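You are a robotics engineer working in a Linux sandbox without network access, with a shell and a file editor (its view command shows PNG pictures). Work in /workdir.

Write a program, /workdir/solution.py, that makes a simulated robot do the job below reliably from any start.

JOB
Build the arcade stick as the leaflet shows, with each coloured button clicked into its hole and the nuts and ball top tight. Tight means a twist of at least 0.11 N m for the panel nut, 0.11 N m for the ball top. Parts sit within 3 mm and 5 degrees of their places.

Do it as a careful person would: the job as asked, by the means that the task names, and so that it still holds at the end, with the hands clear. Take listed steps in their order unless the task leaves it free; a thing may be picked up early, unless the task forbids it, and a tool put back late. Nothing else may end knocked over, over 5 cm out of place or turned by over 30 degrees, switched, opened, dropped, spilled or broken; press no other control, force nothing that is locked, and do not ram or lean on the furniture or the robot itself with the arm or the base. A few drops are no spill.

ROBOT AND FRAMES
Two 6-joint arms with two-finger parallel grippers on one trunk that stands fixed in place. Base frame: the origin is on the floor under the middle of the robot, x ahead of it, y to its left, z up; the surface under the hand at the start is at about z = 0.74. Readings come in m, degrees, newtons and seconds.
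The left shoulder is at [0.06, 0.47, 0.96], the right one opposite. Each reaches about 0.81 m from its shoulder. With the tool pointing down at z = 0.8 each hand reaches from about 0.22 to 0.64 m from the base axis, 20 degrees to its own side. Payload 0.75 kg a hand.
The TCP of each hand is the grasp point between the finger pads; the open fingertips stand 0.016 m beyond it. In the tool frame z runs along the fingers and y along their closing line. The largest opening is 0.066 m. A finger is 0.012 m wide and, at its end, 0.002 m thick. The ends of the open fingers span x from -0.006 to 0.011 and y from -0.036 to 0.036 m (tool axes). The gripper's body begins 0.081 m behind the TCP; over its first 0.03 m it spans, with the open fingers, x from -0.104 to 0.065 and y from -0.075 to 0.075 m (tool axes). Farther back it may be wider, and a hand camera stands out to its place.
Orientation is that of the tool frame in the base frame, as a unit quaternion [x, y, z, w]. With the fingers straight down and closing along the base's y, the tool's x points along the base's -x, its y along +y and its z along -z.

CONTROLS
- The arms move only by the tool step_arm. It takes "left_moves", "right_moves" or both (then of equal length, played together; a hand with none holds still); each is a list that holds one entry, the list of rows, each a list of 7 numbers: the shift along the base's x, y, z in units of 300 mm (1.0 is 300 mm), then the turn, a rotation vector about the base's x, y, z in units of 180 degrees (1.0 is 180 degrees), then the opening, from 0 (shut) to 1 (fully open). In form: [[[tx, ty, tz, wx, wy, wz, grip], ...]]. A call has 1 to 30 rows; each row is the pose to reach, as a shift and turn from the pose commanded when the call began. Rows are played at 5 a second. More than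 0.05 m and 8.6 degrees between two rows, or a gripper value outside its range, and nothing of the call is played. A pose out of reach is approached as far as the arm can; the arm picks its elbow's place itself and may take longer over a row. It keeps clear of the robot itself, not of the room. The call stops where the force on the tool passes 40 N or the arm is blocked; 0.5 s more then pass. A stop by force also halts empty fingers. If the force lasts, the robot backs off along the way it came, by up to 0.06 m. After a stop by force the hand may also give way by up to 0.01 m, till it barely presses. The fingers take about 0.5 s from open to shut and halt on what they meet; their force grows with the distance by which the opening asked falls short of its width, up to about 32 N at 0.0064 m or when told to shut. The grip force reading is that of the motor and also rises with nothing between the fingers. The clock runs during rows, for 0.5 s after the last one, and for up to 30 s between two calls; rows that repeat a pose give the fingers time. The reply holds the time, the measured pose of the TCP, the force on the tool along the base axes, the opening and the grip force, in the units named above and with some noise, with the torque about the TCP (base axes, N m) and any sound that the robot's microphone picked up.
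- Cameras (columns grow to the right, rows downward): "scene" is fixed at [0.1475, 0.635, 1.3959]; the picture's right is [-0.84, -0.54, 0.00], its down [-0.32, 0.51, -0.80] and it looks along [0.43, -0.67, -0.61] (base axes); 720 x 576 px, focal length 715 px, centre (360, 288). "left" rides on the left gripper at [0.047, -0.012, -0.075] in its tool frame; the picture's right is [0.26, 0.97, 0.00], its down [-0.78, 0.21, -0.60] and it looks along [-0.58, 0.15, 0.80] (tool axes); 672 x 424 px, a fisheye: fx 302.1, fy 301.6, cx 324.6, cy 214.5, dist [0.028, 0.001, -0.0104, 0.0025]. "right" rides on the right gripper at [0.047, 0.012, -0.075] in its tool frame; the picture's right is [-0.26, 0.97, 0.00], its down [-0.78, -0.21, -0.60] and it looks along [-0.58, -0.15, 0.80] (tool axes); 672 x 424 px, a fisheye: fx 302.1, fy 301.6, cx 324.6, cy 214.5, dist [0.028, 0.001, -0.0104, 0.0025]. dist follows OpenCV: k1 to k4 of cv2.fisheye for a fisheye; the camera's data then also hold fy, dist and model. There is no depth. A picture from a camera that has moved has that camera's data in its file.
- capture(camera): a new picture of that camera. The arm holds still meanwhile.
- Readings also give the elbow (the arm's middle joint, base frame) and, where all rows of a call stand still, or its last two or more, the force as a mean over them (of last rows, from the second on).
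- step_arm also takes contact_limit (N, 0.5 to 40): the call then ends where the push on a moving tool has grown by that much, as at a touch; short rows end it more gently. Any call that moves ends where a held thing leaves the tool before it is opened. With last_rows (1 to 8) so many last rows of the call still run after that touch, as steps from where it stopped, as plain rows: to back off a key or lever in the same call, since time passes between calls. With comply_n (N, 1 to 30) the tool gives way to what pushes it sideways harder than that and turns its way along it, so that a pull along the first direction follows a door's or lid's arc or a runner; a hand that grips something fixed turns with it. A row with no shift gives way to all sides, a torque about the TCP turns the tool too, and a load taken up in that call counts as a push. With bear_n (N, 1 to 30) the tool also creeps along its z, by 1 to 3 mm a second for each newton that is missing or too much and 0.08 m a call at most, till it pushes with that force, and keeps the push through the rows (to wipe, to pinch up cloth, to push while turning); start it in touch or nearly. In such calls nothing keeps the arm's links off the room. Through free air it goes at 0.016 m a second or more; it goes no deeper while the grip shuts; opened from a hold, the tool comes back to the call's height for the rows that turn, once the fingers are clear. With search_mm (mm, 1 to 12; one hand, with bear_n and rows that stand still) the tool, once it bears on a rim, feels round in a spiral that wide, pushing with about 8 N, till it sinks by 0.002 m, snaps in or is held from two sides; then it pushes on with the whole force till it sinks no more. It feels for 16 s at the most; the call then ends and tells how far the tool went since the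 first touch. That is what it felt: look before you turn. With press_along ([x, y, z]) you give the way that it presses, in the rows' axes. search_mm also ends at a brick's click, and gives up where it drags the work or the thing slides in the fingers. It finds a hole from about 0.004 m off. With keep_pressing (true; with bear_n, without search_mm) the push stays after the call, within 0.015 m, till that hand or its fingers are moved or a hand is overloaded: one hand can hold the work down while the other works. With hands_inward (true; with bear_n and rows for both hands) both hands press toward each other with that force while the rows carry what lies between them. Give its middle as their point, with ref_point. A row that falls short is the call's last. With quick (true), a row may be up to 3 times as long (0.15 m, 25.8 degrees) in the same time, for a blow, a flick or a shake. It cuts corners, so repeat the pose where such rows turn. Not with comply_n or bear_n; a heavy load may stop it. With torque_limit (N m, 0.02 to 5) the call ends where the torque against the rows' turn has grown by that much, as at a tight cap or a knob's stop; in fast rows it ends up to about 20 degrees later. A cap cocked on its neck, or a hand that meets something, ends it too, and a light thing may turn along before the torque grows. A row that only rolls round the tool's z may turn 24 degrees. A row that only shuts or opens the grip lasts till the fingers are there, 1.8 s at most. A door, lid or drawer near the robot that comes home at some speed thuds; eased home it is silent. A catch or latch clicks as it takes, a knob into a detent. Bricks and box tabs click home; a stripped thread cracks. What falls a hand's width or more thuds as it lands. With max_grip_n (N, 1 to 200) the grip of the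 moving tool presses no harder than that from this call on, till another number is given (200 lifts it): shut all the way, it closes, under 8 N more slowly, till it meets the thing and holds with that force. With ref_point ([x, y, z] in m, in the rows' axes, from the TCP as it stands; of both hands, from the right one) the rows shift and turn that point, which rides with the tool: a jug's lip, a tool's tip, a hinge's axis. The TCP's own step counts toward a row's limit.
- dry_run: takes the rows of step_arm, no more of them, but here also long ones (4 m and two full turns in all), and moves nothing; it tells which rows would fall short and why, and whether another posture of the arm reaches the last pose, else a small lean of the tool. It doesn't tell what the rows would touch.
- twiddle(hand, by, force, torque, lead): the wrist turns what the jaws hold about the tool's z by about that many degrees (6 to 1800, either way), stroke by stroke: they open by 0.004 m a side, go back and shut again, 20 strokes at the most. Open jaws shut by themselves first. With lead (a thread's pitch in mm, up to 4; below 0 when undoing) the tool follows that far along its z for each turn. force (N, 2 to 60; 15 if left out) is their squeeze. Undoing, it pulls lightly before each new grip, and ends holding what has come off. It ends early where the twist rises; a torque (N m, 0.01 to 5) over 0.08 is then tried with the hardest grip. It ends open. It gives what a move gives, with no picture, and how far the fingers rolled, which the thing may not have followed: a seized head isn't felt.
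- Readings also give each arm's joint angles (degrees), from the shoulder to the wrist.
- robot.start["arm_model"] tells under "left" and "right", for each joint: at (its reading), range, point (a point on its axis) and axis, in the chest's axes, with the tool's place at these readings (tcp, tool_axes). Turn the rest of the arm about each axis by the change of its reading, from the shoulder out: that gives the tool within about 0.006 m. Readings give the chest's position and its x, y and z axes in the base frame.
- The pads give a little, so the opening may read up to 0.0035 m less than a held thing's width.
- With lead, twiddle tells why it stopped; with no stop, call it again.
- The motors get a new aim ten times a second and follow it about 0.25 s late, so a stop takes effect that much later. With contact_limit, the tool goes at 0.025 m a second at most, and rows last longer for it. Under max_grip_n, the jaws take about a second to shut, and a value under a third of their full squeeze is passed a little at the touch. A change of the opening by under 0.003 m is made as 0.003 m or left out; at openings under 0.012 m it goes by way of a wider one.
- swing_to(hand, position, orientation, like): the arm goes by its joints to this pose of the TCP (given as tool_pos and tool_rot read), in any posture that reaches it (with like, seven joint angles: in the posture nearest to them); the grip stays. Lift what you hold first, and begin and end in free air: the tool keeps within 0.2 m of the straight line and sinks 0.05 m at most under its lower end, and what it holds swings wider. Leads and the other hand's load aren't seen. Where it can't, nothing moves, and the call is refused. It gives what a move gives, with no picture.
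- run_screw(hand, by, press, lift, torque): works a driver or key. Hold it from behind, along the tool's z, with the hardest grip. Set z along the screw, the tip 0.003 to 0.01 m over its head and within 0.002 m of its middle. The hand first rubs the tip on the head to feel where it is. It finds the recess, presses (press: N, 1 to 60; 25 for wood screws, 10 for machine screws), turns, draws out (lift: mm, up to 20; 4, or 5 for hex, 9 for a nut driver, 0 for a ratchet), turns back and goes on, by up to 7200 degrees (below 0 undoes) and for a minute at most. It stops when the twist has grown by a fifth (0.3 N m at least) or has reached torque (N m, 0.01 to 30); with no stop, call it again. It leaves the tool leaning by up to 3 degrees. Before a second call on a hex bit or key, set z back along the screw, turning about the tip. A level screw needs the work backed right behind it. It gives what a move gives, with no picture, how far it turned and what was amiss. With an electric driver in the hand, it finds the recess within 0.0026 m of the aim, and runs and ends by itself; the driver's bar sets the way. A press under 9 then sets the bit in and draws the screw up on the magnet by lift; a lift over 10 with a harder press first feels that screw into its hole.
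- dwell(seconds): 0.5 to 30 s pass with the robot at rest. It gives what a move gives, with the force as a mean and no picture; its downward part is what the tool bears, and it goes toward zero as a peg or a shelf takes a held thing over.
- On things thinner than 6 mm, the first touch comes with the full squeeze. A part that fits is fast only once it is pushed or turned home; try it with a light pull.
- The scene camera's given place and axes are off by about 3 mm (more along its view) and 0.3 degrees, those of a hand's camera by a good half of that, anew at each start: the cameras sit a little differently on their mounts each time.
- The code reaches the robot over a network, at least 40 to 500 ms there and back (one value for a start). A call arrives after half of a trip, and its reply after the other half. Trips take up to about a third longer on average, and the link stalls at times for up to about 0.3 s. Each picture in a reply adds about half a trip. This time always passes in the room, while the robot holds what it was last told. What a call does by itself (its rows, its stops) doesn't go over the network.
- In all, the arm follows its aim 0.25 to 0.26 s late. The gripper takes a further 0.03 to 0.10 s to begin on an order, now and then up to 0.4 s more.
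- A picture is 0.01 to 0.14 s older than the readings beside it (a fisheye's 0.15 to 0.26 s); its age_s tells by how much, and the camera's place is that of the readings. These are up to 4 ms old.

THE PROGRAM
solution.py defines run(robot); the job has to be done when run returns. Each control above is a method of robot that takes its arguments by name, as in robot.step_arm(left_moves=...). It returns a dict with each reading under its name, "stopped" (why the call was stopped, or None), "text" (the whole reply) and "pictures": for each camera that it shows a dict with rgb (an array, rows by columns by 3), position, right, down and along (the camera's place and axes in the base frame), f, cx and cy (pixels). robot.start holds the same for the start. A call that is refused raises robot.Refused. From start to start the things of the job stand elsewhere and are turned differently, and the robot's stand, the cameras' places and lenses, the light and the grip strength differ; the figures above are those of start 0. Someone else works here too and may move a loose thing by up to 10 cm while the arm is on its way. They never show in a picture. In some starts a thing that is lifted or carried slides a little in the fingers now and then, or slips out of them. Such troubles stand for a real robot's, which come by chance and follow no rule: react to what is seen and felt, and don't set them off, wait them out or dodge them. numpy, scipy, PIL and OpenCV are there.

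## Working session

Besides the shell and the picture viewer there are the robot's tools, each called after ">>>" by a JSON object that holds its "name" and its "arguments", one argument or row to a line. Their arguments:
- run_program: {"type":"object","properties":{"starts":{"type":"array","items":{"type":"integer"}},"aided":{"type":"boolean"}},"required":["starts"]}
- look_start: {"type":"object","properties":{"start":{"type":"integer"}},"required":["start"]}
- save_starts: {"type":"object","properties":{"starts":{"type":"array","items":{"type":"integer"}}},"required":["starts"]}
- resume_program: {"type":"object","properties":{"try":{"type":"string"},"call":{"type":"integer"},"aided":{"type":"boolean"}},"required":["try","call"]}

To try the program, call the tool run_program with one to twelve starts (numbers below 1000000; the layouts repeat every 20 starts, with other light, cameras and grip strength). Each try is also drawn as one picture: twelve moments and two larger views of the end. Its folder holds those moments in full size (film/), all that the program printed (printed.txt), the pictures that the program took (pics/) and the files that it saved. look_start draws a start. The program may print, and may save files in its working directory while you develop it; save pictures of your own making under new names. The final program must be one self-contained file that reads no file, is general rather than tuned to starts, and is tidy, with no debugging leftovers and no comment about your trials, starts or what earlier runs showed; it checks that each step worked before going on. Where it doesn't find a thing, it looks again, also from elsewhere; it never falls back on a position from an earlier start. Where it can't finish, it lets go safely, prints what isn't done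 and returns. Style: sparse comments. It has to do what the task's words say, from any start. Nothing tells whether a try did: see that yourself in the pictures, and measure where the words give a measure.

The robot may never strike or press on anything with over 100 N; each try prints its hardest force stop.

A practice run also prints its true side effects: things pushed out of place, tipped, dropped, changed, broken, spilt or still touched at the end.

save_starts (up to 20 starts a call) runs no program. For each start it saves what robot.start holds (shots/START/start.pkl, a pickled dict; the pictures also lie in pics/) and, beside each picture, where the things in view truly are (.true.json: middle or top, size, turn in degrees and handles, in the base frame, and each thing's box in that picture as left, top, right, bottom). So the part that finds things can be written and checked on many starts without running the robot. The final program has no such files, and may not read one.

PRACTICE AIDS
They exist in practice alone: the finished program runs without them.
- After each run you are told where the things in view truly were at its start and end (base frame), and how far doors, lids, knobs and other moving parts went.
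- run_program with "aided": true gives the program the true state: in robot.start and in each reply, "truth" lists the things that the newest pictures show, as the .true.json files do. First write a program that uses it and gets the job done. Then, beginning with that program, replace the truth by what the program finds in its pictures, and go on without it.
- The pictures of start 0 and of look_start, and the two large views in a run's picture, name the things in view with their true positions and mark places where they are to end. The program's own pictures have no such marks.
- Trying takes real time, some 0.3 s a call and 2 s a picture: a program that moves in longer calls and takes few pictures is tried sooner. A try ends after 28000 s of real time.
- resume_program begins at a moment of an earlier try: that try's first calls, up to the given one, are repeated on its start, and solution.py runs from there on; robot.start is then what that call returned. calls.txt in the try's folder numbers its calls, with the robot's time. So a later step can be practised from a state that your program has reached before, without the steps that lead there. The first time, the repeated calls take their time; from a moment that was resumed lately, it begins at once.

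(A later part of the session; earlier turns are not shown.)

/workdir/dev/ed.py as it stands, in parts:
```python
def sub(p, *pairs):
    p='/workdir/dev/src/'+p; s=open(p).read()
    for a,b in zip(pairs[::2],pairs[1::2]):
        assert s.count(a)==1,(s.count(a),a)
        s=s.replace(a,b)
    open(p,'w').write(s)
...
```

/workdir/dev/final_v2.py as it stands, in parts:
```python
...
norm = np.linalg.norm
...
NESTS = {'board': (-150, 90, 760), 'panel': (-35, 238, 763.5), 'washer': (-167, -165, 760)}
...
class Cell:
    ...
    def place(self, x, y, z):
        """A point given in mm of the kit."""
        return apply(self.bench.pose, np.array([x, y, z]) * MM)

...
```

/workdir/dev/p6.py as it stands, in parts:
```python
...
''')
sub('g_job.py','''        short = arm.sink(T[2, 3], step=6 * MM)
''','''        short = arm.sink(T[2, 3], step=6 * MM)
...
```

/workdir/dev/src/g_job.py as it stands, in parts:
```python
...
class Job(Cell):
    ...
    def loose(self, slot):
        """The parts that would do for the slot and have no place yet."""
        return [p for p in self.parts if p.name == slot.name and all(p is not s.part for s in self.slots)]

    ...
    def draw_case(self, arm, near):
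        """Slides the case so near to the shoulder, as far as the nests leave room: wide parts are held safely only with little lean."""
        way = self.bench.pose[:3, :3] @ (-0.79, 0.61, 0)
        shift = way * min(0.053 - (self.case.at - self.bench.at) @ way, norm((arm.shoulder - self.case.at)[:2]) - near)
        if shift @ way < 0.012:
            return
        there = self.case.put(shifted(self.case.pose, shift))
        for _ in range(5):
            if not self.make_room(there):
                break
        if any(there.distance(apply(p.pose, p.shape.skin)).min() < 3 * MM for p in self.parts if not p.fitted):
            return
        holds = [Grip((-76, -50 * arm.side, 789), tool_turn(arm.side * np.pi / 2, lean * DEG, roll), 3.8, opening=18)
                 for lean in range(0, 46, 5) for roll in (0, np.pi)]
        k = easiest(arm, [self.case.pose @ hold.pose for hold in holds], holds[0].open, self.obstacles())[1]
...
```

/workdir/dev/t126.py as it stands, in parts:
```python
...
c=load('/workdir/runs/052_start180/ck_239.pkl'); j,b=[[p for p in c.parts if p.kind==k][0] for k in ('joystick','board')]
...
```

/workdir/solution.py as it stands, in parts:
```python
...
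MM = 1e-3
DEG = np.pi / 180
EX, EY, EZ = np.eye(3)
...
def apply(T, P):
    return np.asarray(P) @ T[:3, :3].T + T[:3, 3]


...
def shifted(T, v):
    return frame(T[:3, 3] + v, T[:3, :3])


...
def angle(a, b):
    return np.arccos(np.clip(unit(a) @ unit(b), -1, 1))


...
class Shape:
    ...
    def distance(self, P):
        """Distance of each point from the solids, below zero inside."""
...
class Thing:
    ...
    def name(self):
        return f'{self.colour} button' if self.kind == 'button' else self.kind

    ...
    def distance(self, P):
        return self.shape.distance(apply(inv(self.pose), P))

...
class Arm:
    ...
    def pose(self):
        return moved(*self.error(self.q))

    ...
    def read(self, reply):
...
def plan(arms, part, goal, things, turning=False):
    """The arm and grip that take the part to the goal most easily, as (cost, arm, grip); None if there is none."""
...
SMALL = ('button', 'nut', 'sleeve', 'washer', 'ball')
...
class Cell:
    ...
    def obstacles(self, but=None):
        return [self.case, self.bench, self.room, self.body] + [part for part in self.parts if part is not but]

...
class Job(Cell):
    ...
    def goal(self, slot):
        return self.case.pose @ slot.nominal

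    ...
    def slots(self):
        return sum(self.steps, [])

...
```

```bash
cd /workdir/dev; sed -i "s#^for f in ('052_start180/ck_239'.*#for f in ('052_start180/ck_239',):#" t126.py; timeout 200 python3 t126.py; grep -a -n "PLAN\|SLOT\|TROUBLE" ../runs/052_start180/*.txt | head -20 | cut -c1-220
```

```text
052_start180/ck_239 kit [ 0.603 -0.006  0.   ] -0.036410169586340524 case [0. 0. 0.] -0.036410169586340524 joy [0.606 0.064 0.801] [0.606 0.064 0.758] board [0.454 0.084 0.766] [0.06 0.47 0.96] [ 0.06 -0.47  0.96]
0 [0.606 0.064 0.758] 0.7222790176727061 [None, None]
0.015 [0.594 0.074 0.758] 0.7073364207833325 [None, (np.float64(3.84), 30, array([ 12.   , -33.902,  21.892]))]
0.03 [0.582 0.083 0.758] 0.6923950714461375 [None, (np.float64(3.64), 30, array([ 12.   , -33.902,  21.892]))]
0.04 [0.575 0.089 0.758] 0.6824349054382058 [None, None]
0.05 [0.567 0.095 0.758] 0.6724753566919788 [None, None]
0.055 [0.563 0.098 0.758] 0.6674958224264624 [None, None]
../runs/052_start180/out.txt:108:124 SLOT joystick [ 2. 70.] clock 279.7 real 259 cpu 35 mem 635
../runs/052_start180/out.txt:110:124 PLAN joystick [-228.6  -13.2  789.7] t12 s0.57 left cost 1.38 lean 30
../runs/052_start180/out.txt:241:239 SLOT board [-48. -30.] clock 516.2 real 395 cpu 41 mem 635
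../runs/052_start180/out.txt:276:289 PLAN board [-149.2   90.1  765.9] t0 s0.62 right cost 3.58 lean 30
../runs/052_start180/out.txt:289:302 TROUBLE the board cannot be set down the way it is held
../runs/052_start180/out.txt:292:308 SLOT board [-48. -30.] clock 663.8 real 470 cpu 45 mem 635
../runs/052_start180/out.txt:306:346 PLAN board [-147.9   89.5  765.9] t0 s0.63 right cost 3.51 lean 30
../runs/052_start180/out.txt:334:373 SLOT panel [0. 0.] clock 807.0 real 539 cpu 50 mem 635
../runs/052_start180/out.txt:345:396 PLAN panel [-34.7 237.5 765.5] t0 s0.78 left cost 2.39 lean 25
../runs/052_start180/out.txt:384:436 SLOT nut [ -64. -104.] clock 941.1 real 616 cpu 54 mem 635
../runs/052_start180/out.txt:386:436 PLAN nut [ -95.2 -184.8  755.8] t0 s0.62 right cost 0.23 lean 15
../runs/052_start180/out.txt:448:550 SLOT nut [  64. -104.] clock 1338.7 real 918 cpu 63 mem 635
../runs/052_start180/out.txt:450:550 PLAN nut [-106.1 -286.5  756.4] t0 s0.67 right cost 1.44 lean 35
../runs/052_start180/out.txt:547:701 SLOT nut [-64. 104.] clock 1812.7 real 1276 cpu 70 mem 635
../runs/052_start180/out.txt:571:724 PLAN nut [-166.9  -59.8  753.6] t0 s0.69 left cost 1.15 lean 25
../runs/052_start180/out.txt:637:853 SLOT nut [ 64. 104.] clock 2292.2 real 1603 cpu 82 mem 635
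../runs/052_start180/out.txt:664:883 PLAN nut [-169.2  -58.5  753.6] t0 s0.60 left cost 1.41 lean 30
../runs/052_start180/out.txt:762:1026 SLOT blue button [20. 14.] clock 2822.4 real 1997 cpu 95 mem 635
../runs/052_start180/out.txt:764:1026 PLAN blue button [  63.6 -290.6  764.7] t0 s0.70 right cost 2.27 lean 45
../runs/052_start180/out.txt:802:1067 SLOT red button [ 32. -20.] clock 2906.0 real 2046 cpu 98 mem 635
```

```bash
cd /workdir/dev; sed -i '/^for s in (0,.015/,$d' t126.py; cat > t127.py <<'E'
exec(open('t126.py').read())
from multiprocessing import Pool
def f(xy):
    d=np.r_[xy,0]*MM
    c.case.pose=shifted(c0,d); j.pose=shifted(j0,d)
    things=[t for t in c.obstacles(b) if t.kind not in SMALL]
    gap_=min(c.case.distance(apply(p.pose,p.shape.skin)).min() for p in c.parts if p.kind in('board','panel'))
    r=plan(c.arms,b,c.goal(c.slots[1]),things)
    return ('%s%.1f/%d'%(r[1].name[0],r[0],round(angle(r[2].pose[:3,2],-EZ)/DEG)) if r else '-')+'(%d)'%(gap_/MM)
xs=range(0,-51,-5); ys=range(-40,41,10)
with Pool() as P: R=P.map(f,[(x,y) for x in xs for y in ys])
print('   ',*['%13d'%y for y in ys])
for i,x in enumerate(xs): print('%3d'%x,*['%13s'%r for r in R[i*len(ys):(i+1)*len(ys)]])
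E
nproc; OMP_NUM_THREADS=1 timeout 120 python3 t127.py; grep -n "def shift_stick" -A16 ../solution.py; grep -n "def seat" -A45 ../solution.py; grep -n "def attempt\|def build\|def work\|^def run" -A32 ../solution.py | tail -90
```

```text
2
052_start180/ck_239 kit [ 0.603 -0.006  0.   ] -0.036410169586340524 case [0. 0. 0.] -0.036410169586340524 joy [0.606 0.064 0.801] [0.606 0.064 0.758] board [0.454 0.084 0.766] [0.06 0.47 0.96] [ 0.06 -0.47  0.96]
              -40           -30           -20           -10             0            10            20            30            40
  0   r3.4/30(51)   r3.5/30(51)   r3.6/30(51)   r3.9/30(51)         -(41)         -(31)         -(21)         -(11)          -(1)
 -5   r3.3/30(46)   r3.4/30(46)   r3.5/30(46)   r3.7/30(46)   r3.9/30(41)         -(31)         -(21)         -(11)          -(1)
-10   r3.2/30(41)   r3.3/30(41)   r3.4/30(41)   r3.5/30(41)   r3.7/30(41)   r4.0/30(31)         -(21)         -(11)          -(1)
-15   r3.2/30(36)   r3.2/30(36)   r3.3/30(36)   r3.4/30(36)   r3.5/30(36)   r3.7/30(31)         -(21)         -(11)    l3.6/45(1)
-20   r3.2/30(31)   r3.2/30(31)   r3.3/30(31)   r3.3/30(31)   r3.4/30(31)   r3.6/30(31)   r3.8/30(21)         -(11)    l2.6/40(1)
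-25   r3.2/30(26)   r3.2/30(26)   r3.3/30(26)   r3.3/30(26)   r3.4/30(26)   r3.5/30(26)   r3.7/30(21)   l3.6/45(11)    l2.5/40(1)
-30         -(21)         -(21)         -(21)         -(21)         -(21)         -(21)         -(21)         -(11)          -(1)
-35         -(16)         -(16)         -(16)         -(16)         -(16)         -(16)         -(16)         -(11)          -(1)
-40         -(11)         -(11)         -(11)         -(11)         -(11)         -(11)         -(11)         -(11)          -(1)
-45          -(6)          -(6)          -(6)          -(6)          -(6)          -(6)          -(6)          -(6)          -(1)
-50          -(1)          -(1)          -(1)          -(1)          -(1)          -(1)          -(1)          -(1)          -(1)
1414:    def shift_stick(self, d, pivot):
1415-        """Notes that the case has slid, with all that is in it or on it."""
1416-        aboard = [p for p in self.parts if (np.abs(apply(inv(self.case.pose), p.at)[:2]) < (0.078, 0.118)).all()]
1417-        for thing in {self.case, *aboard} - {arm.held for arm in self.arms}:
1418-            thing.pose = moved(thing.pose, d * PLANAR, pivot)
1419-        for arm in self.arms:
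1420-            arm.creep += 1
1421-
1422-    def spot_case(self, view):
1423-        """The case's pose in the scene's picture, sought first where it was; None if it does not show clearly."""
1424-        stick = [t.put(inv(self.case.pose) @ t.pose) for t in [self.case] + [p for p in self.parts if p.fitted]]
1425-        pose, loose = self.case.pose, [p for p in self.parts if not p.fitted]
1426-        for k in range(4):
1427-            if k == 2:
1428-                pose = locate(view, stick, self.case.at + grid((-0.06, 0.06), (-0.06, 0.06), [0]))
1429-            fit = pose is not None and align([view], [t.put(pose @ t.pose) for t in stick], spread((5, 5, 0.2), (0.05, 0.05, 2.5)),
1430-                                             loose, apply(pose, RIM * EZ))
1838:    def seat(self, arm, slot):
1839-        """Lowers the held part into its close fit, a little aside each time that it catches; returns its goal as it is turned."""
1840-        part = arm.held
1841-        lift, hover, within, points = (np.array(x) * MM for x in SEATS[part.kind])
1842-        for last in (part.kind == 'panel', True):
1843-            goal = shifted(self.spun(arm, shifted(self.goal(slot), lift * EZ)), -lift * EZ)
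1844-            if part.kind in SCREWED:
1845-                goal = self.turnable(arm, goal, lift)[0]
1846-            self.travel(arm, shifted(goal @ inv(arm.grasp), (0.066 if part.kind == 'panel' else hover + 0.012) * EZ))
1847-            if self.check_grasp(arm).sure or last:
1848-                break
1849-            self.overview()
1850-        if part.kind == 'panel':
1851-            arm.settle(shifted(goal @ inv(arm.grasp), 0.06 * EZ), 2 * MM, apply(arm.grasp, points))
1852-            arm.sink(arm.at[2] - 0.036, 8 * MM, 0.012)
1853-        in_case = inv(self.case.pose) @ goal
1854-        # A held button looks a little nearer to the camera than it is.
1855-        parallax = 0.5 * MM * np.cross(EZ, arm.pose[:3, 1]) * (part.kind == 'button')
1856-        for k in range(9):
1857-            aside = 0.4 * MM * np.sqrt(max(k - 1, 0)) * level(2.4 * k) + parallax
1858-            for again in range(3):
1859-                arm.settle(shifted(goal @ inv(arm.grasp), aside + hover * EZ), within, apply(arm.grasp, points), 8)
1860-                if not again:
1861-                    self.check_grasp(arm, pushed=part.kind in FASTENED)
1862-                    goal = self.case.pose @ in_case
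1863-                off = norm((apply(part.pose, points) - apply(goal, points) - aside)[:, :2], axis=1).max()
1864-                if off < 1.4 * within:
1865-                    break
1866-            z = arm.at[2] - part.at[2] + goal[2, 3] + lift
1867-            if off > 3 * MM:
1868-                continue
1869-            if part.kind in SCREWED:
1870-                arm.sink(z - 2 * MM, 2 * MM, 2.5 * MM)
1871-                if self.start_thread(arm, goal):
1872-                    return goal
1873-            elif arm.sink(z - MM, step=3 * MM) < min(0.4 * (hover - lift), 8 * MM):
1874-                return goal
1875-        raise Trouble(f'the {part.name} does not go into its place')
1876-
1877-    def turnable(self, arm, goal, lift):
1878-        """The poses, 5 degrees apart, through which the held part can be turned clockwise around its goal."""
1879-        def free(k):
1880-            T = shifted(goal @ frame(R=rot(EZ * k * 5 * DEG)) @ inv(arm.grasp), lift * EZ)
1881-            return strain(arm, T) < np.inf and arm.room(T) > 3 * DEG and clearance(arm, [T], arm.grip.loose, self.obstacles(arm.held)) > 0
1882-        before, after = (len(list(itertools.takewhile(free, ks))) for ks in (range(1, 7), range(-1, -16, -1)))
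1883-        return [goal @ frame(R=rot(EZ * k * 5 * DEG)) for k in range(before, -after - 1, -1)]
2065:    def attempt(self, step, *args):
2066-        try:
2067-            step(*args)
2068-        except (Trouble, ValueError) as trouble:
2069-            print(f'Setback: {trouble}.')
2070-            self.recover()
2071-
2072:    def build(self):
2073-        for slot in iter(self.next_slot, None):
2074-            if max(arm.reply['clock'] for arm in self.arms) > PATIENCE:
2075-                raise Trouble('the attempts have gone on too long')
2076-            self.attempt(self.fill, slot)
2077-
2078-
2079:def run(robot):
2080-    job = Job(robot)
2081-    try:
2082-        job.prepare()
2083-        job.attempt(job.search)
2084-        job.build()
2085-    except (Trouble, ValueError, robot.Refused) as trouble:
2086-        print(f'Stopped: {trouble}.')
2087-    for arm in job.arms:
2088-        with contextlib.suppress(Trouble):
2089-            job.park([arm])
2090-    left = [slot.name for slot in job.slots if not slot.done]
2091-    print('Not done: ' + ', '.join(left) if left else 'The arcade stick is built.')
```

```bash
cd /workdir/dev; cp -r src src_v15; PYTHONPATH=. python3 - <<'E'
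from ed import *
sub('g_job.py', """        shift = way * min(0.053 - (self.case.at - self.bench.at) @ way, norm((arm.shoulder - self.case.at)[:2]) - near)
        if shift @ way < 0.012:
            return
""", """        wish = min(0.053 - (self.case.at - self.bench.at) @ way, norm((arm.shoulder - self.case.at)[:2]) - near)
        # A board in its nest needs room for a finger beside the case, even if the case has to go back for that.
        nested = [p for p in self.loose(self.slots[1]) if norm(p.at - self.place(*NESTS['board'])) < 0.02]
        spare = [(self.case.distance(apply(p.pose, p.shape.skin)).min() - 0.033) / 0.79 for p in nested]
        shift = way * min([max(wish, 0)] + spare)
        if -0.009 < shift @ way < 0.012:
            return
""")
E
python3 final.py /workdir/dev/final_v3.py; diff final_v2.py final_v3.py; cat > t128.py <<'E'
exec(open('t126.py').read())
class Done(Exception): pass
def stop(arm,T,w=None): raise Done(T)
c.travel=stop; c.make_room=lambda p: (seen.append(p.at-c.case.at),False)[1]
c.parts=[p for p in c.parts if p.kind not in SMALL]
for d in ((0,0),(-18,14),(-24,16),(-27,18),(-32,18),(-40,25)):
    d=np.r_[d,0]*MM; c.case.pose=shifted(c0,d); j.pose=shifted(j0,d); seen=[]
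    try: c.draw_case(c.left,0.69); r='no draw'
    except Done as e: r='draws'
    e=d+(seen[0] if seen else 0); c.case.pose=shifted(c0,e); j.pose=shifted(j0,e)
    p=plan(c.arms,b,c.goal(c.slots[1]),c.obstacles(b))
    print(d*1e3,r,'->',e*1e3,p and round(p[0],2))
E
python3 t128.py /workdir/dev/final_v3.py
```

```text
undefined set()
2096 lines; longest 140 over 140: 0
1765,1766c1765,1770
<         shift = way * min(0.053 - (self.case.at - self.bench.at) @ way, norm((arm.shoulder - self.case.at)[:2]) - near)
<         if shift @ way < 0.012:
---
>         wish = min(0.053 - (self.case.at - self.bench.at) @ way, norm((arm.shoulder - self.case.at)[:2]) - near)
>         # A board in its nest needs room for a finger beside the case, even if the case has to go back for that.
>         nested = [p for p in self.loose(self.slots[1]) if norm(p.at - self.place(*NESTS['board'])) < 0.02]
>         spare = [(self.case.distance(apply(p.pose, p.shape.skin)).min() - 0.033) / 0.79 for p in nested]
>         shift = way * min([max(wish, 0)] + spare)
>         if -0.009 < shift @ way < 0.012:
052_start180/ck_239 kit [ 0.603 -0.006  0.   ] -0.036410169586340524 case [0. 0. 0.] -0.036410169586340524 joy [0.606 0.064 0.801] [0.606 0.064 0.758] board [0.454 0.084 0.766] [0.06 0.47 0.96] [ 0.06 -0.47  0.96]
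[0. 0. 0.] draws -> [-18.163  14.043   0.   ] 3.71
[-18.  14.   0.] no draw -> [-18.  14.   0.] 3.71
[-24.  16.   0.] no draw -> [-24.  16.   0.] 3.61
[-27.  18.   0.] draws -> [-18.165  11.169   0.   ] 3.64
[-32.  18.   0.] draws -> [-18.167   7.305   0.   ] 3.57
[-40.  25.   0.] draws -> [-18.167   8.119   0.   ] 3.58
```

```bash
cd /workdir; cp dev/final_v3.py solution.py; python3 -c "import ast;ast.parse(open('solution.py').read());print('ok')"
```

```text
ok
```

>>> {"name": "run_program", "arguments": {
  "starts": [224,225,226,227,228,229,230,231,232,233,240,260]
}}

```text
start 224: the program ran to its end; ended at 3833 s after 1520 calls; force stops 0; side effects: none; picture: runs/059_start224/film.png
truly, at the start (base frame, m): encoder board middle [0.4, 0.08, 0.766], turned -90.0 degrees; joystick unit middle [0.311, 0.085, 0.788], turned 103.0 degrees; top panel middle [0.515, 0.228, 0.765], turned 0.0 degrees; shaft sleeve middle [0.408, -0.115, 0.768], turned -48.0 degrees; dust washer middle [0.383, -0.175, 0.761], turned -90.0 degrees; panel nut middle [0.457, -0.158, 0.756], turned -86.0 degrees; panel nut middle [0.447, -0.209, 0.756], turned -90.0 degrees; panel nut middle [0.39, -0.309, 0.756], turned -171.0 degrees; panel nut middle [0.447, -0.315, 0.756], turned -90.0 degrees; blue arcade button middle [0.62, -0.396, 0.755], turned -33.0 degrees; red arcade button middle [0.509, -0.246, 0.765], turned -90.0 degrees; yellow arcade button middle [0.531, -0.376, 0.755], turned 159.0 degrees; white arcade button middle [0.563, -0.376, 0.755], turned -67.0 degrees; white arcade button middle [0.445, -0.27, 0.765], turned -157.0 degrees; yellow arcade button middle [0.561, -0.192, 0.765], turned -90.0 degrees; blue arcade button middle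 [0.613, -0.192, 0.765], turned -90.0 degrees
truly, at the end (base frame, m): top panel middle [0.523, 0.001, 0.801], turned -92.0 degrees; shaft sleeve middle [0.527, 0.071, 0.82], turned -35.0 degrees; dust washer middle [0.526, 0.071, 0.804], turned -4.0 degrees; panel nut middle [0.456, -0.101, 0.809], turned -60.0 degrees; panel nut middle [0.584, -0.104, 0.809], turned -133.0 degrees; panel nut middle [0.59, 0.104, 0.809], turned -109.0 degrees; panel nut middle [0.462, 0.107, 0.809], turned -53.0 degrees; blue arcade button middle [0.516, -0.055, 0.795], turned 158.0 degrees; red arcade button middle [0.555, -0.02, 0.795], turned -125.0 degrees; yellow arcade button middle [0.517, -0.019, 0.795], turned 175.0 degrees; white arcade button middle [0.506, 0.015, 0.795], turned 1.0 degrees; white arcade button middle [0.547, -0.092, 0.795], turned 172.0 degrees; yellow arcade button middle [0.554, -0.056, 0.795], turned -102.0 degrees; blue arcade button middle [0.544, 0.014, 0.795], turned -42.0 degrees; red arcade button middle [0.509, -0.091, 0.795], turned -67.0 degrees; ball top middle [0.527, 0.071, 0.855], turned 146.0 degrees
The arcade stick is built.

start 225: the program ran to its end; ended at 4530 s after 1739 calls; force stops 0; side effects: none; picture: runs/059_start225/film.png
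truly, at the start (base frame, m): encoder board middle [0.4, 0.08, 0.766], turned -90.0 degrees; joystick unit middle [0.311, -0.039, 0.788], turned 76.0 degrees; top panel middle [0.515, 0.228, 0.765], turned 0.0 degrees; shaft sleeve middle [0.402, -0.122, 0.768], turned -81.0 degrees; dust washer middle [0.383, -0.175, 0.761], turned -90.0 degrees; panel nut middle [0.438, -0.17, 0.756], turned 120.0 degrees; panel nut middle [0.454, -0.267, 0.756], turned 134.0 degrees; panel nut middle [0.386, -0.395, 0.746], turned 21.0 degrees; panel nut middle [0.492, -0.338, 0.756], turned -26.0 degrees; blue arcade button middle [0.398, -0.303, 0.765], turned 5.0 degrees; red arcade button middle [0.509, -0.246, 0.765], turned -90.0 degrees; yellow arcade button middle [0.561, -0.246, 0.765], turned -90.0 degrees; white arcade button middle [0.555, -0.367, 0.755], turned -123.0 degrees; white arcade button middle [0.509, -0.192, 0.765], turned -90.0 degrees; yellow arcade button middle [0.561, -0.192, 0.765], turned -90.0 degrees; blue arcade button middle [0.613, -0.192, 0.765], turned -90.0 degrees
truly, at the end (base frame, m): top panel middle [0.513, 0.011, 0.801], turned -91.0 degrees; shaft sleeve middle [0.516, 0.083, 0.82], turned -82.0 degrees; dust washer middle [0.516, 0.082, 0.804], turned -91.0 degrees; panel nut middle [0.448, -0.091, 0.809], turned 144.0 degrees; panel nut middle [0.576, -0.093, 0.809], turned -126.0 degrees; panel nut middle [0.579, 0.115, 0.809], turned 108.0 degrees; panel nut middle [0.451, 0.117, 0.809], turned 17.0 degrees; blue arcade button middle [0.507, -0.045, 0.795], turned 90.0 degrees; red arcade button middle [0.545, -0.009, 0.795], turned -15.0 degrees; yellow arcade button middle [0.507, -0.009, 0.795], turned -45.0 degrees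; white arcade button middle [0.496, 0.026, 0.795], turned -31.0 degrees; white arcade button middle [0.538, -0.081, 0.795], turned -81.0 degrees; yellow arcade button middle [0.545, -0.045, 0.795], turned -76.0 degrees; blue arcade button middle [0.534, 0.025, 0.795], turned -72.0 degrees; red arcade button middle [0.5, -0.08, 0.795], turned 162.0 degrees; ball top middle [0.516, 0.082, 0.855], turned -3.0 degrees
Setback: the blue button cannot be set down the way it is held.
Setback: the right hand did not get through: stopped in row 3 (right hand): the held thing left the tool; the commanded pose is now the measured one.
The arcade stick is built.

start 226: the program ran to its end; ended at 3505 s after 1408 calls; force stops 0; side effects: none; picture: runs/059_start226/film.png
truly, at the start (base frame, m): encoder board middle [0.35, 0.08, 0.766], turned -90.0 degrees; joystick unit middle [0.3, -0.044, 0.794], turned -152.0 degrees; top panel middle [0.465, 0.228, 0.765], turned 0.0 degrees; shaft sleeve middle [0.514, -0.392, 0.758], turned -78.0 degrees; dust washer middle [0.333, -0.175, 0.761], turned -90.0 degrees; panel nut middle [0.379, -0.126, 0.756], turned -66.0 degrees; panel nut middle [0.569, -0.389, 0.746], turned 5.0 degrees; panel nut middle [0.413, -0.232, 0.756], turned -173.0 degrees; panel nut middle [0.397, -0.365, 0.746], turned 71.0 degrees; blue arcade button middle [0.563, -0.3, 0.765], turned -90.0 degrees; red arcade button middle [0.447, -0.389, 0.755], turned -137.0 degrees; yellow arcade button middle [0.511, -0.246, 0.765], turned -90.0 degrees; white arcade button middle [0.402, -0.283, 0.765], turned -131.0 degrees; white arcade button middle [0.459, -0.192, 0.765], turned -90.0 degrees; yellow arcade button middle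 [0.346, -0.37, 0.755], turned 108.0 degrees; blue arcade button middle [0.563, -0.192, 0.765], turned -90.0 degrees
truly, at the end (base frame, m): top panel middle [0.493, -0.009, 0.801], turned -87.0 degrees; shaft sleeve middle [0.491, 0.061, 0.82], turned 32.0 degrees; dust washer middle [0.491, 0.061, 0.804], turned -1.0 degrees; panel nut middle [0.434, -0.117, 0.809], turned -62.0 degrees; panel nut middle [0.551, 0.098, 0.809], turned 98.0 degrees; panel nut middle [0.562, -0.11, 0.809], turned 153.0 degrees; panel nut middle [0.423, 0.091, 0.809], turned -135.0 degrees; blue arcade button middle [0.49, -0.066, 0.795], turned -26.0 degrees; red arcade button middle [0.487, -0.102, 0.795], turned -110.0 degrees; yellow arcade button middle [0.528, -0.063, 0.795], turned -77.0 degrees; white arcade button middle [0.474, 0.004, 0.795], turned 178.0 degrees; white arcade button middle [0.524, -0.1, 0.795], turned -82.0 degrees; yellow arcade button middle [0.488, -0.03, 0.795], turned 50.0 degrees; blue arcade button middle [0.512, 0.006, 0.795], turned -42.0 degrees; red arcade button middle [0.526, -0.027, 0.795], turned -127.0 degrees; ball top middle [0.491, 0.061, 0.855], turned -7.0 degrees
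The arcade stick is built.

start 227: the program ran to its end; ended at 3919 s after 1549 calls; force stops 0; side effects: none; picture: runs/059_start227/film.png
truly, at the start (base frame, m): encoder board middle [0.3, 0.08, 0.766], turned -90.0 degrees; joystick unit middle [0.259, -0.077, 0.794], turned -45.0 degrees; top panel middle [0.415, 0.228, 0.765], turned 0.0 degrees; shaft sleeve middle [0.38, -0.149, 0.768], turned 173.0 degrees; dust washer middle [0.283, -0.175, 0.761], turned -90.0 degrees; panel nut middle [0.347, -0.156, 0.756], turned -90.0 degrees; panel nut middle [0.498, -0.347, 0.752], turned 23.0 degrees; panel nut middle [0.333, -0.106, 0.756], turned -118.0 degrees; panel nut middle [0.316, -0.31, 0.756], turned -53.0 degrees; blue arcade button middle [0.377, -0.353, 0.757], turned -4.0 degrees; red arcade button middle [0.409, -0.246, 0.765], turned -90.0 degrees; yellow arcade button middle [0.461, -0.246, 0.765], turned -90.0 degrees; white arcade button middle [0.513, -0.246, 0.765], turned -90.0 degrees; white arcade button middle [0.409, -0.192, 0.765], turned -90.0 degrees; yellow arcade button middle [0.461, -0.192, 0.765], turned -90.0 degrees; blue arcade button middle [0.315, -0.24, 0.765], turned -125.0 degrees
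truly, at the end (base frame, m): top panel middle [0.442, -0.014, 0.801], turned -89.0 degrees; shaft sleeve middle [0.443, 0.056, 0.82], turned 130.0 degrees; dust washer middle [0.444, 0.056, 0.804], turned -170.0 degrees; panel nut middle [0.508, -0.117, 0.809], turned -84.0 degrees; panel nut middle [0.505, 0.091, 0.809], turned 128.0 degrees; panel nut middle [0.38, -0.118, 0.809], turned -82.0 degrees; panel nut middle [0.377, 0.09, 0.809], turned -95.0 degrees; blue arcade button middle [0.437, -0.07, 0.795], turned 17.0 degrees; red arcade button middle [0.474, -0.034, 0.795], turned -94.0 degrees; yellow arcade button middle [0.436, -0.034, 0.795], turned -61.0 degrees; white arcade button middle [0.424, -0.001, 0.795], turned -85.0 degrees; white arcade button middle [0.469, -0.106, 0.795], turned -88.0 degrees; yellow arcade button middle [0.475, -0.07, 0.795], turned -76.0 degrees; blue arcade button middle [0.462, 0.0, 0.795], turned -179.0 degrees; red arcade button middle [0.431, -0.107, 0.795], turned 5.0 degrees; ball top middle [0.443, 0.056, 0.855], turned -87.0 degrees
The arcade stick is built.

start 228: the program ran to its end; ended at 4430 s after 1559 calls; force stops 0; side effects: none; picture: runs/059_start228/film.png
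truly, at the start (base frame, m): encoder board middle [0.45, 0.08, 0.766], turned -90.0 degrees; joystick unit middle [0.37, -0.032, 0.789], turned -67.0 degrees; top panel middle [0.565, 0.228, 0.765], turned 0.0 degrees; shaft sleeve middle [0.482, -0.245, 0.768], turned 88.0 degrees; dust washer middle [0.433, -0.175, 0.761], turned -90.0 degrees; panel nut middle [0.434, -0.331, 0.756], turned -49.0 degrees; panel nut middle [0.517, -0.269, 0.756], turned 16.0 degrees; panel nut middle [0.554, -0.348, 0.751], turned -154.0 degrees; panel nut middle [0.484, -0.122, 0.756], turned 42.0 degrees; blue arcade button middle [0.663, -0.3, 0.765], turned -90.0 degrees; red arcade button middle [0.621, -0.36, 0.755], turned -101.0 degrees; yellow arcade button middle [0.611, -0.246, 0.765], turned -90.0 degrees; white arcade button middle [0.663, -0.246, 0.765], turned -90.0 degrees; white arcade button middle [0.427, -0.229, 0.765], turned -22.0 degrees; yellow arcade button middle [0.611, -0.192, 0.765], turned -90.0 degrees; blue arcade button middle [0.452, -0.394, 0.755], turned -67.0 degrees
truly, at the end (base frame, m): top panel middle [0.552, 0.018, 0.801], turned -94.0 degrees; shaft sleeve middle [0.559, 0.089, 0.82], turned 40.0 degrees; dust washer middle [0.559, 0.089, 0.804], turned -1.0 degrees; panel nut middle [0.495, 0.127, 0.809], turned 84.0 degrees; panel nut middle [0.481, -0.081, 0.809], turned 60.0 degrees; panel nut middle [0.623, 0.118, 0.809], turned 12.0 degrees; panel nut middle [0.609, -0.089, 0.809], turned -11.0 degrees; blue arcade button middle [0.543, -0.038, 0.795], turned -69.0 degrees; red arcade button middle [0.534, -0.073, 0.795], turned -71.0 degrees; yellow arcade button middle [0.545, -0.002, 0.795], turned -32.0 degrees;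 white arcade button middle [0.572, -0.076, 0.795], turned -74.0 degrees; white arcade button middle [0.535, 0.033, 0.795], turned 63.0 degrees; yellow arcade button middle [0.581, -0.04, 0.795], turned -56.0 degrees; blue arcade button middle [0.573, 0.031, 0.795], turned -26.0 degrees; red arcade button middle [0.583, -0.004, 0.795], turned -110.0 degrees; ball top middle [0.558, 0.089, 0.855], turned -94.0 degrees
The arcade stick is built.

start 229: the program ran to its end; ended at 3466 s after 1330 calls; force stops 0; side effects: none; picture: runs/059_start229/film.png
truly, at the start (base frame, m): encoder board middle [0.35, 0.03, 0.766], turned -90.0 degrees; joystick unit middle [0.336, -0.108, 0.794], turned -15.0 degrees; top panel middle [0.465, 0.178, 0.765], turned 0.0 degrees; shaft sleeve middle [0.567, -0.209, 0.768], turned -28.0 degrees; dust washer middle [0.333, -0.225, 0.761], turned -90.0 degrees; panel nut middle [0.398, -0.254, 0.756], turned 179.0 degrees; panel nut middle [0.558, -0.432, 0.746], turned 36.0 degrees; panel nut middle [0.445, -0.428, 0.746], turned -45.0 degrees; panel nut middle [0.397, -0.365, 0.756], turned -90.0 degrees; blue arcade button middle [0.563, -0.35, 0.765], turned -90.0 degrees; red arcade button middle [0.459, -0.296, 0.765], turned -90.0 degrees; yellow arcade button middle [0.511, -0.296, 0.765], turned -90.0 degrees; white arcade button middle [0.563, -0.296, 0.765], turned -90.0 degrees; white arcade button middle [0.406, -0.3, 0.765], turned 92.0 degrees; yellow arcade button middle [0.361, -0.425, 0.755], turned 8.0 degrees; blue arcade button middle [0.503, -0.425, 0.755], turned -137.0 degrees
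truly, at the end (base frame, m): top panel middle [0.469, -0.037, 0.801], turned -90.0 degrees; shaft sleeve middle [0.47, 0.033, 0.82], turned -42.0 degrees; dust washer middle [0.47, 0.033, 0.804], turned -12.0 degrees; panel nut middle [0.406, -0.141, 0.809], turned -177.0 degrees; panel nut middle [0.532, 0.068, 0.809], turned 132.0 degrees; panel nut middle [0.404, 0.067, 0.809], turned 113.0 degrees; panel nut middle [0.534, -0.14, 0.809], turned 14.0 degrees; blue arcade button middle [0.489, -0.023, 0.795], turned -23.0 degrees; red arcade button middle [0.502, -0.057, 0.795], turned -2.0 degrees; yellow arcade button middle [0.502, -0.093, 0.795], turned -69.0 degrees; white arcade button middle [0.496, -0.129, 0.795], turned -114.0 degrees; white arcade button middle [0.451, -0.024, 0.795], turned 162.0 degrees; yellow arcade button middle [0.464, -0.058, 0.795], turned 159.0 degrees; blue arcade button middle [0.464, -0.094, 0.795], turned -101.0 degrees; red arcade button middle [0.458, -0.13, 0.795], turned 120.0 degrees; ball top middle [0.47, 0.033, 0.855], turned 58.0 degrees
The arcade stick is built.

start 230: the program ran to its end; ended at 4816 s after 1750 calls; force stops 0; side effects: none; picture: runs/059_start230/film.png
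truly, at the start (base frame, m): encoder board middle [0.3, 0.08, 0.766], turned -90.0 degrees; joystick unit middle [0.305, -0.076, 0.794], turned 6.0 degrees; top panel middle [0.415, 0.228, 0.765], turned 0.0 degrees; shaft sleeve middle [0.403, -0.154, 0.768], turned 120.0 degrees; dust washer middle [0.283, -0.175, 0.761], turned -90.0 degrees; panel nut middle [0.331, -0.158, 0.756], turned 9.0 degrees; panel nut middle [0.347, -0.209, 0.756], turned -90.0 degrees; panel nut middle [0.311, -0.331, 0.756], turned 171.0 degrees; panel nut middle [0.282, -0.394, 0.746], turned 13.0 degrees; blue arcade button middle [0.369, -0.367, 0.755], turned 136.0 degrees; red arcade button middle [0.409, -0.246, 0.765], turned -90.0 degrees; yellow arcade button middle [0.433, -0.389, 0.755], turned 26.0 degrees; white arcade button middle [0.353, -0.261, 0.765], turned 118.0 degrees; white arcade button middle [0.409, -0.192, 0.765], turned -90.0 degrees; yellow arcade button middle [0.461, -0.192, 0.765], turned -90.0 degrees; blue arcade button middle [0.513, -0.192, 0.765], turned -90.0 degrees
truly, at the end (base frame, m): top panel middle [0.442, -0.011, 0.801], turned -88.0 degrees; shaft sleeve middle [0.442, 0.059, 0.82], turned 87.0 degrees; dust washer middle [0.442, 0.059, 0.804], turned -166.0 degrees; panel nut middle [0.382, -0.117, 0.809], turned 23.0 degrees; panel nut middle [0.51, -0.112, 0.809], turned -92.0 degrees; panel nut middle [0.375, 0.091, 0.809], turned 131.0 degrees; panel nut middle [0.503, 0.095, 0.809], turned 101.0 degrees; blue arcade button middle [0.438, -0.067, 0.795], turned 159.0 degrees; red arcade button middle [0.475, -0.03, 0.795], turned -109.0 degrees; yellow arcade button middle [0.437, -0.031, 0.795], turned 52.0 degrees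; white arcade button middle [0.424, 0.002, 0.795], turned 114.0 degrees; white arcade button middle [0.472, -0.102, 0.795], turned -103.0 degrees; yellow arcade button middle [0.476, -0.066, 0.795], turned -72.0 degrees; blue arcade button middle [0.462, 0.004, 0.795], turned -88.0 degrees; red arcade button middle [0.434, -0.103, 0.795], turned 131.0 degrees; ball top middle [0.442, 0.059, 0.855], turned -129.0 degrees
Setback: the joystick does not go into its place.
Setback: the left hand did not get through: stopped in row 6 (left hand): the held thing left the tool; the commanded pose is now the measured one.
The arcade stick is built.

start 231: the program ran to its end; ended at 3404 s after 1319 calls; force stops 0; side effects: none; picture: runs/059_start231/film.png
truly, at the start (base frame, m): encoder board middle [0.35, 0.08, 0.766], turned -90.0 degrees; joystick unit middle [0.274, -0.027, 0.79], turned -115.0 degrees; top panel middle [0.465, 0.228, 0.765], turned 0.0 degrees; shaft sleeve middle [0.337, -0.11, 0.768], turned -90.0 degrees; dust washer middle [0.333, -0.175, 0.761], turned -90.0 degrees; panel nut middle [0.389, -0.136, 0.756], turned 171.0 degrees; panel nut middle [0.41, -0.186, 0.756], turned 172.0 degrees; panel nut middle [0.355, -0.27, 0.756], turned 33.0 degrees; panel nut middle [0.336, -0.332, 0.756], turned 145.0 degrees; blue arcade button middle [0.522, -0.362, 0.755], turned -136.0 degrees; red arcade button middle [0.346, -0.393, 0.755], turned 140.0 degrees; yellow arcade button middle [0.413, -0.333, 0.765], turned 100.0 degrees; white arcade button middle [0.563, -0.246, 0.765], turned -90.0 degrees; white arcade button middle [0.422, -0.256, 0.765], turned -17.0 degrees; yellow arcade button middle [0.511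, -0.192, 0.765], turned -90.0 degrees; blue arcade button middle [0.563, -0.192, 0.765], turned -90.0 degrees
truly, at the end (base frame, m): top panel middle [0.492, -0.013, 0.801], turned -89.0 degrees; shaft sleeve middle [0.492, 0.058, 0.82], turned -74.0 degrees; dust washer middle [0.492, 0.058, 0.804], turned -6.0 degrees; panel nut middle [0.43, -0.117, 0.809], turned -176.0 degrees; panel nut middle [0.558, -0.115, 0.809], turned 157.0 degrees; panel nut middle [0.426, 0.091, 0.809], turned 171.0 degrees; panel nut middle [0.554, 0.093, 0.809], turned -146.0 degrees; blue arcade button middle [0.487, -0.069, 0.795], turned -106.0 degrees; red arcade button middle [0.482, -0.105, 0.795], turned 159.0 degrees; yellow arcade button middle [0.486, -0.033, 0.795], turned -175.0 degrees; white arcade button middle [0.52, -0.104, 0.795], turned -98.0 degrees; white arcade button middle [0.474, 0.001, 0.795], turned 63.0 degrees; yellow arcade button middle [0.525, -0.068, 0.795], turned -80.0 degrees; blue arcade button middle [0.512, 0.002, 0.795], turned -54.0 degrees; red arcade button middle [0.524, -0.032, 0.795], turned -20.0 degrees; ball top middle [0.492, 0.058, 0.855], turned -17.0 degrees
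Setback: the fingers missed the joystick.
The arcade stick is built.

start 232: the program ran to its end; ended at 5639 s after 2500 calls; force stops 0; side effects: none; picture: runs/059_start232/film.png
truly, at the start (base frame, m): encoder board middle [0.3, 0.03, 0.766], turned -90.0 degrees; joystick unit middle [0.226, -0.082, 0.79], turned 117.0 degrees; top panel middle [0.415, 0.178, 0.765], turned 0.0 degrees; shaft sleeve middle [0.322, -0.218, 0.768], turned -76.0 degrees; dust washer middle [0.283, -0.225, 0.761], turned -90.0 degrees; panel nut middle [0.3, -0.291, 0.756], turned -107.0 degrees; panel nut middle [0.421, -0.435, 0.746], turned -129.0 degrees; panel nut middle [0.364, -0.308, 0.756], turned -63.0 degrees; panel nut middle [0.34, -0.17, 0.756], turned 87.0 degrees; blue arcade button middle [0.513, -0.35, 0.765], turned -90.0 degrees; red arcade button middle [0.334, -0.421, 0.755], turned -41.0 degrees; yellow arcade button middle [0.288, -0.346, 0.765], turned -136.0 degrees; white arcade button middle [0.513, -0.296, 0.765], turned -90.0 degrees; white arcade button middle [0.409, -0.242, 0.765], turned -90.0 degrees; yellow arcade button middle [0.511, -0.209, 0.765], turned 81.0 degrees; blue arcade button middle [0.411, -0.384, 0.765], turned 16.0 degrees
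truly, at the end (base frame, m): joystick unit middle [0.442, 0.011, 0.801], turned -87.0 degrees; top panel middle [0.442, -0.058, 0.801], turned -87.0 degrees; shaft sleeve middle [0.441, 0.011, 0.82], turned -133.0 degrees; dust washer middle [0.441, 0.012, 0.804], turned -17.0 degrees; panel nut middle [0.501, 0.048, 0.809], turned 23.0 degrees; panel nut middle [0.512, -0.159, 0.809], turned -6.0 degrees; panel nut middle [0.384, -0.166, 0.809], turned 127.0 degrees; red arcade button middle [0.435, -0.151, 0.795], turned -14.0 degrees; yellow arcade button middle [0.437, -0.079, 0.795], turned 169.0 degrees; white arcade button middle [0.423, -0.045, 0.795], turned -102.0 degrees; white arcade button middle [0.473, -0.149, 0.795], turned -83.0 degrees; yellow arcade button middle [0.477, -0.113, 0.795], turned 68.0 degrees; blue arcade button middle [0.439, -0.115, 0.795], turned 49.0 degrees; red arcade button middle [0.475, -0.077, 0.795], turned -47.0 degrees; ball top middle [0.309, -0.079, 0.766], turned -7.0 degrees; stick kit board middle [0.395, -0.06, 0.752], turned -90.0 degrees
Setback: the left hand does not reach that far.
Setback: the right hand did not get through: stopped in row 5 (right hand): the held thing left the tool; the commanded pose is now the measured one.
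Setback: the ball does not go into its place.
Setback: the ball does not go into its place.
Setback: the ball does not go into its place.
Setback: the ball does not go into its place.
Setback: the ball does not go into its place.
Setback: the left hand does not reach that far.
Setback: the left hand did not get through: stopped in row 4 (left hand): the held thing left the tool; the commanded pose is now the measured one.
Not done: ball

start 233: the program ran to its end; ended at 4432 s after 1672 calls; force stops 0; side effects: none; picture: runs/059_start233/film.png
truly, at the start (base frame, m): encoder board middle [0.4, 0.08, 0.766], turned -90.0 degrees; joystick unit middle [0.315, -0.005, 0.784], turned 3.0 degrees; top panel middle [0.515, 0.228, 0.765], turned 0.0 degrees; shaft sleeve middle [0.499, -0.149, 0.768], turned -143.0 degrees; dust washer middle [0.383, -0.175, 0.761], turned -90.0 degrees; panel nut middle [0.428, -0.109, 0.756], turned 63.0 degrees; panel nut middle [0.457, -0.235, 0.756], turned 89.0 degrees; panel nut middle [0.617, -0.385, 0.746], turned 133.0 degrees; panel nut middle [0.417, -0.309, 0.756], turned -135.0 degrees; blue arcade button middle [0.613, -0.3, 0.765], turned -90.0 degrees; red arcade button middle [0.473, -0.361, 0.755], turned 165.0 degrees; yellow arcade button middle [0.532, -0.382, 0.755], turned -50.0 degrees; white arcade button middle [0.444, -0.161, 0.765], turned 94.0 degrees; white arcade button middle [0.509, -0.192, 0.765], turned -90.0 degrees; yellow arcade button middle [0.561, -0.192, 0.765], turned -90.0 degrees; blue arcade button middle [0.613, -0.192, 0.765], turned -90.0 degrees
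truly, at the end (base frame, m): top panel middle [0.525, 0.004, 0.801], turned -91.0 degrees; shaft sleeve middle [0.527, 0.075, 0.82], turned 111.0 degrees; dust washer middle [0.528, 0.075, 0.804], turned -157.0 degrees; panel nut middle [0.458, -0.097, 0.809], turned 82.0 degrees; panel nut middle [0.586, -0.1, 0.809], turned -178.0 degrees; panel nut middle [0.463, 0.111, 0.809], turned -111.0 degrees; panel nut middle [0.59, 0.108, 0.809], turned -71.0 degrees; blue arcade button middle [0.517, -0.051, 0.795], turned -71.0 degrees; red arcade button middle [0.556, -0.016, 0.795], turned -91.0 degrees; yellow arcade button middle [0.518, -0.015, 0.795], turned -66.0 degrees; white arcade button middle [0.507, 0.019, 0.795], turned 174.0 degrees; white arcade button middle [0.549, -0.088, 0.795], turned -82.0 degrees; yellow arcade button middle [0.555, -0.052, 0.795], turned -91.0 degrees; red arcade button middle [0.511, -0.087, 0.795], turned 160.0 degrees; ball top middle [0.528, 0.075, 0.855], turned 20.0 degrees
The arcade stick is built.

start 240: the program ran to its end; ended at 1841 s after 844 calls; force stops 1, the hardest at 40 N; side effects: none; picture: runs/059_start240/film.png
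truly, at the start (base frame, m): encoder board middle [0.45, 0.08, 0.766], turned -90.0 degrees; joystick unit middle [0.371, -0.024, 0.789], turned 121.0 degrees; top panel middle [0.565, 0.228, 0.765], turned 0.0 degrees; shaft sleeve middle [0.662, -0.243, 0.768], turned -132.0 degrees; dust washer middle [0.433, -0.175, 0.761], turned -90.0 degrees; panel nut middle [0.444, -0.274, 0.756], turned 51.0 degrees; panel nut middle [0.499, -0.39, 0.746], turned -75.0 degrees; panel nut middle [0.505, -0.195, 0.756], turned 139.0 degrees; panel nut middle [0.494, -0.296, 0.756], turned 81.0 degrees; blue arcade button middle [0.663, -0.3, 0.765], turned -90.0 degrees; red arcade button middle [0.559, -0.246, 0.765], turned -90.0 degrees; yellow arcade button middle [0.427, -0.321, 0.765], turned 91.0 degrees; white arcade button middle [0.559, -0.192, 0.765], turned -56.0 degrees; white arcade button middle [0.452, -0.394, 0.755], turned -95.0 degrees; yellow arcade button middle [0.611, -0.192, 0.765], turned -90.0 degrees; blue arcade button middle [0.672, -0.377, 0.755], turned -144.0 degrees
truly, at the end (base frame, m): encoder board middle [0.51, -0.008, 0.77], turned -90.0 degrees; joystick unit middle [0.56, 0.092, 0.801], turned 90.0 degrees; top panel middle [0.564, 0.228, 0.765], turned 0.0 degrees; shaft sleeve middle [0.662, -0.243, 0.768], turned -132.0 degrees; dust washer middle [0.433, -0.175, 0.761], turned -90.0 degrees; panel nut middle [0.444, -0.274, 0.756], turned 51.0 degrees; panel nut middle [0.499, -0.39, 0.746], turned -75.0 degrees; panel nut middle [0.505, -0.195, 0.756], turned 139.0 degrees; panel nut middle [0.494, -0.296, 0.756], turned 81.0 degrees; blue arcade button middle [0.663, -0.3, 0.765], turned -90.0 degrees; red arcade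 button middle [0.559, -0.246, 0.765], turned -90.0 degrees; yellow arcade button middle [0.427, -0.321, 0.765], turned 91.0 degrees; white arcade button middle [0.558, -0.191, 0.765], turned -56.0 degrees; white arcade button middle [0.452, -0.394, 0.755], turned -95.0 degrees; yellow arcade button middle [0.611, -0.192, 0.765], turned -90.0 degrees; blue arcade button middle [0.672, -0.377, 0.755], turned -144.0 degrees
Setback: the board cannot be set down the way it is held.
Setback: the right hand did not get through: stopped in row 5 (right hand): the held thing left the tool; the commanded pose is now the measured one.
Setback: the fingers missed the board.
Setback: the board cannot be set down the way it is held.
Setback: the left hand did not get through: stopped in row 4 (left hand): the force on the tool passed its limit at 40 N (the readings are from after the stop); the commanded pose is now the measured one.
Setback: the panel cannot be set down the way it is held.
Setback: the panel cannot be set down the way it is held.
Setback: the panel cannot be set down the way it is held.
Setback: the panel cannot be set down the way it is held.
Setback: the panel cannot be set down the way it is held.
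Setback: the panel cannot be set down the way it is held.
Setback: the panel cannot be set down the way it is held.
Not done: panel, nut, nut, nut, nut, blue button, red button, yellow button, white button, white button, yellow button, blue button, red button, sleeve, washer, ball

start 260: the program ran to its end; ended at 8476 s after 3211 calls; force stops 4, the hardest at 40 N; side effects: none; picture: runs/059_start260/film.png
truly, at the start (base frame, m): encoder board middle [0.45, 0.08, 0.766], turned -90.0 degrees; joystick unit middle [0.371, -0.024, 0.789], turned 121.0 degrees; top panel middle [0.565, 0.228, 0.765], turned 0.0 degrees; shaft sleeve middle [0.662, -0.243, 0.768], turned -132.0 degrees; dust washer middle [0.433, -0.175, 0.761], turned -90.0 degrees; panel nut middle [0.444, -0.274, 0.756], turned 51.0 degrees; panel nut middle [0.499, -0.39, 0.746], turned -75.0 degrees; panel nut middle [0.505, -0.195, 0.756], turned 139.0 degrees; panel nut middle [0.494, -0.296, 0.756], turned 81.0 degrees; blue arcade button middle [0.663, -0.3, 0.765], turned -90.0 degrees; red arcade button middle [0.559, -0.246, 0.765], turned -90.0 degrees; yellow arcade button middle [0.427, -0.321, 0.765], turned 91.0 degrees; white arcade button middle [0.559, -0.192, 0.765], turned -56.0 degrees; white arcade button middle [0.452, -0.394, 0.755], turned -95.0 degrees; yellow arcade button middle [0.611, -0.192, 0.765], turned -90.0 degrees; blue arcade button middle [0.672, -0.377, 0.755], turned -144.0 degrees
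truly, at the end (base frame, m): joystick unit middle [0.552, 0.098, 0.801], turned 89.0 degrees; top panel middle [0.549, 0.029, 0.801], turned -91.0 degrees; shaft sleeve middle [0.552, 0.098, 0.82], turned -131.0 degrees; dust washer middle [0.552, 0.098, 0.804], turned -19.0 degrees; panel nut middle [0.487, 0.134, 0.809], turned 81.0 degrees; panel nut middle [0.615, 0.132, 0.809], turned 67.0 degrees; panel nut middle [0.484, -0.074, 0.809], turned 160.0 degrees; panel nut middle [0.612, -0.076, 0.809], turned 52.0 degrees; blue arcade button middle [0.569, 0.043, 0.795], turned -35.0 degrees; red arcade button middle [0.535, -0.063, 0.795], turned -71.0 degrees; yellow arcade button middle [0.542, 0.009, 0.795], turned -175.0 degrees; white arcade button middle [0.573, -0.063, 0.795], turned -20.0 degrees; white arcade button middle [0.531, 0.043, 0.795], turned -176.0 degrees; yellow arcade button middle [0.58, -0.027, 0.795], turned -105.0 degrees; blue arcade button middle [0.542, -0.027, 0.795], turned -115.0 degrees; red arcade button middle [0.58, 0.009, 0.795], turned 132.0 degrees
Setback: the board cannot be brought to its place.
Setback: the left hand did not get through: stopped in row 3 (left hand): the force on the tool passed its limit at 40 N (the readings are from after the stop); the commanded pose is now the measured one.
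Setback: the left hand did not get through: stopped in row 5 (left hand): the force on the tool passed its limit at 40 N (the readings are from after the stop); the commanded pose is now the measured one.
Setback: the left hand did not get through: stopped in row 6 (left hand): the held thing left the tool; the commanded pose is now the measured one.
Setback: the left hand did not get through: stopped in row 4 (left hand): the held thing left the tool; the commanded pose is now the measured one.
Setback: the panel does not go into its place.
Setback: the left hand did not get through: stopped in row 6 (left hand): the held thing left the tool; the commanded pose is now the measured one.
Setback: the ball cannot be brought to its place.
Setback: the ball cannot be brought to its place.
Setback: the ball cannot be brought to its place.
Setback: no ball is in sight.
Setback: no ball is in sight.
Setback: no ball is in sight.
Setback: no ball is in sight.
Setback: no ball is in sight.
Not done: ball
```

```bash
cd /workdir; cmp solution.py dev/final_v3.py && echo v3
```

```text
v3
```

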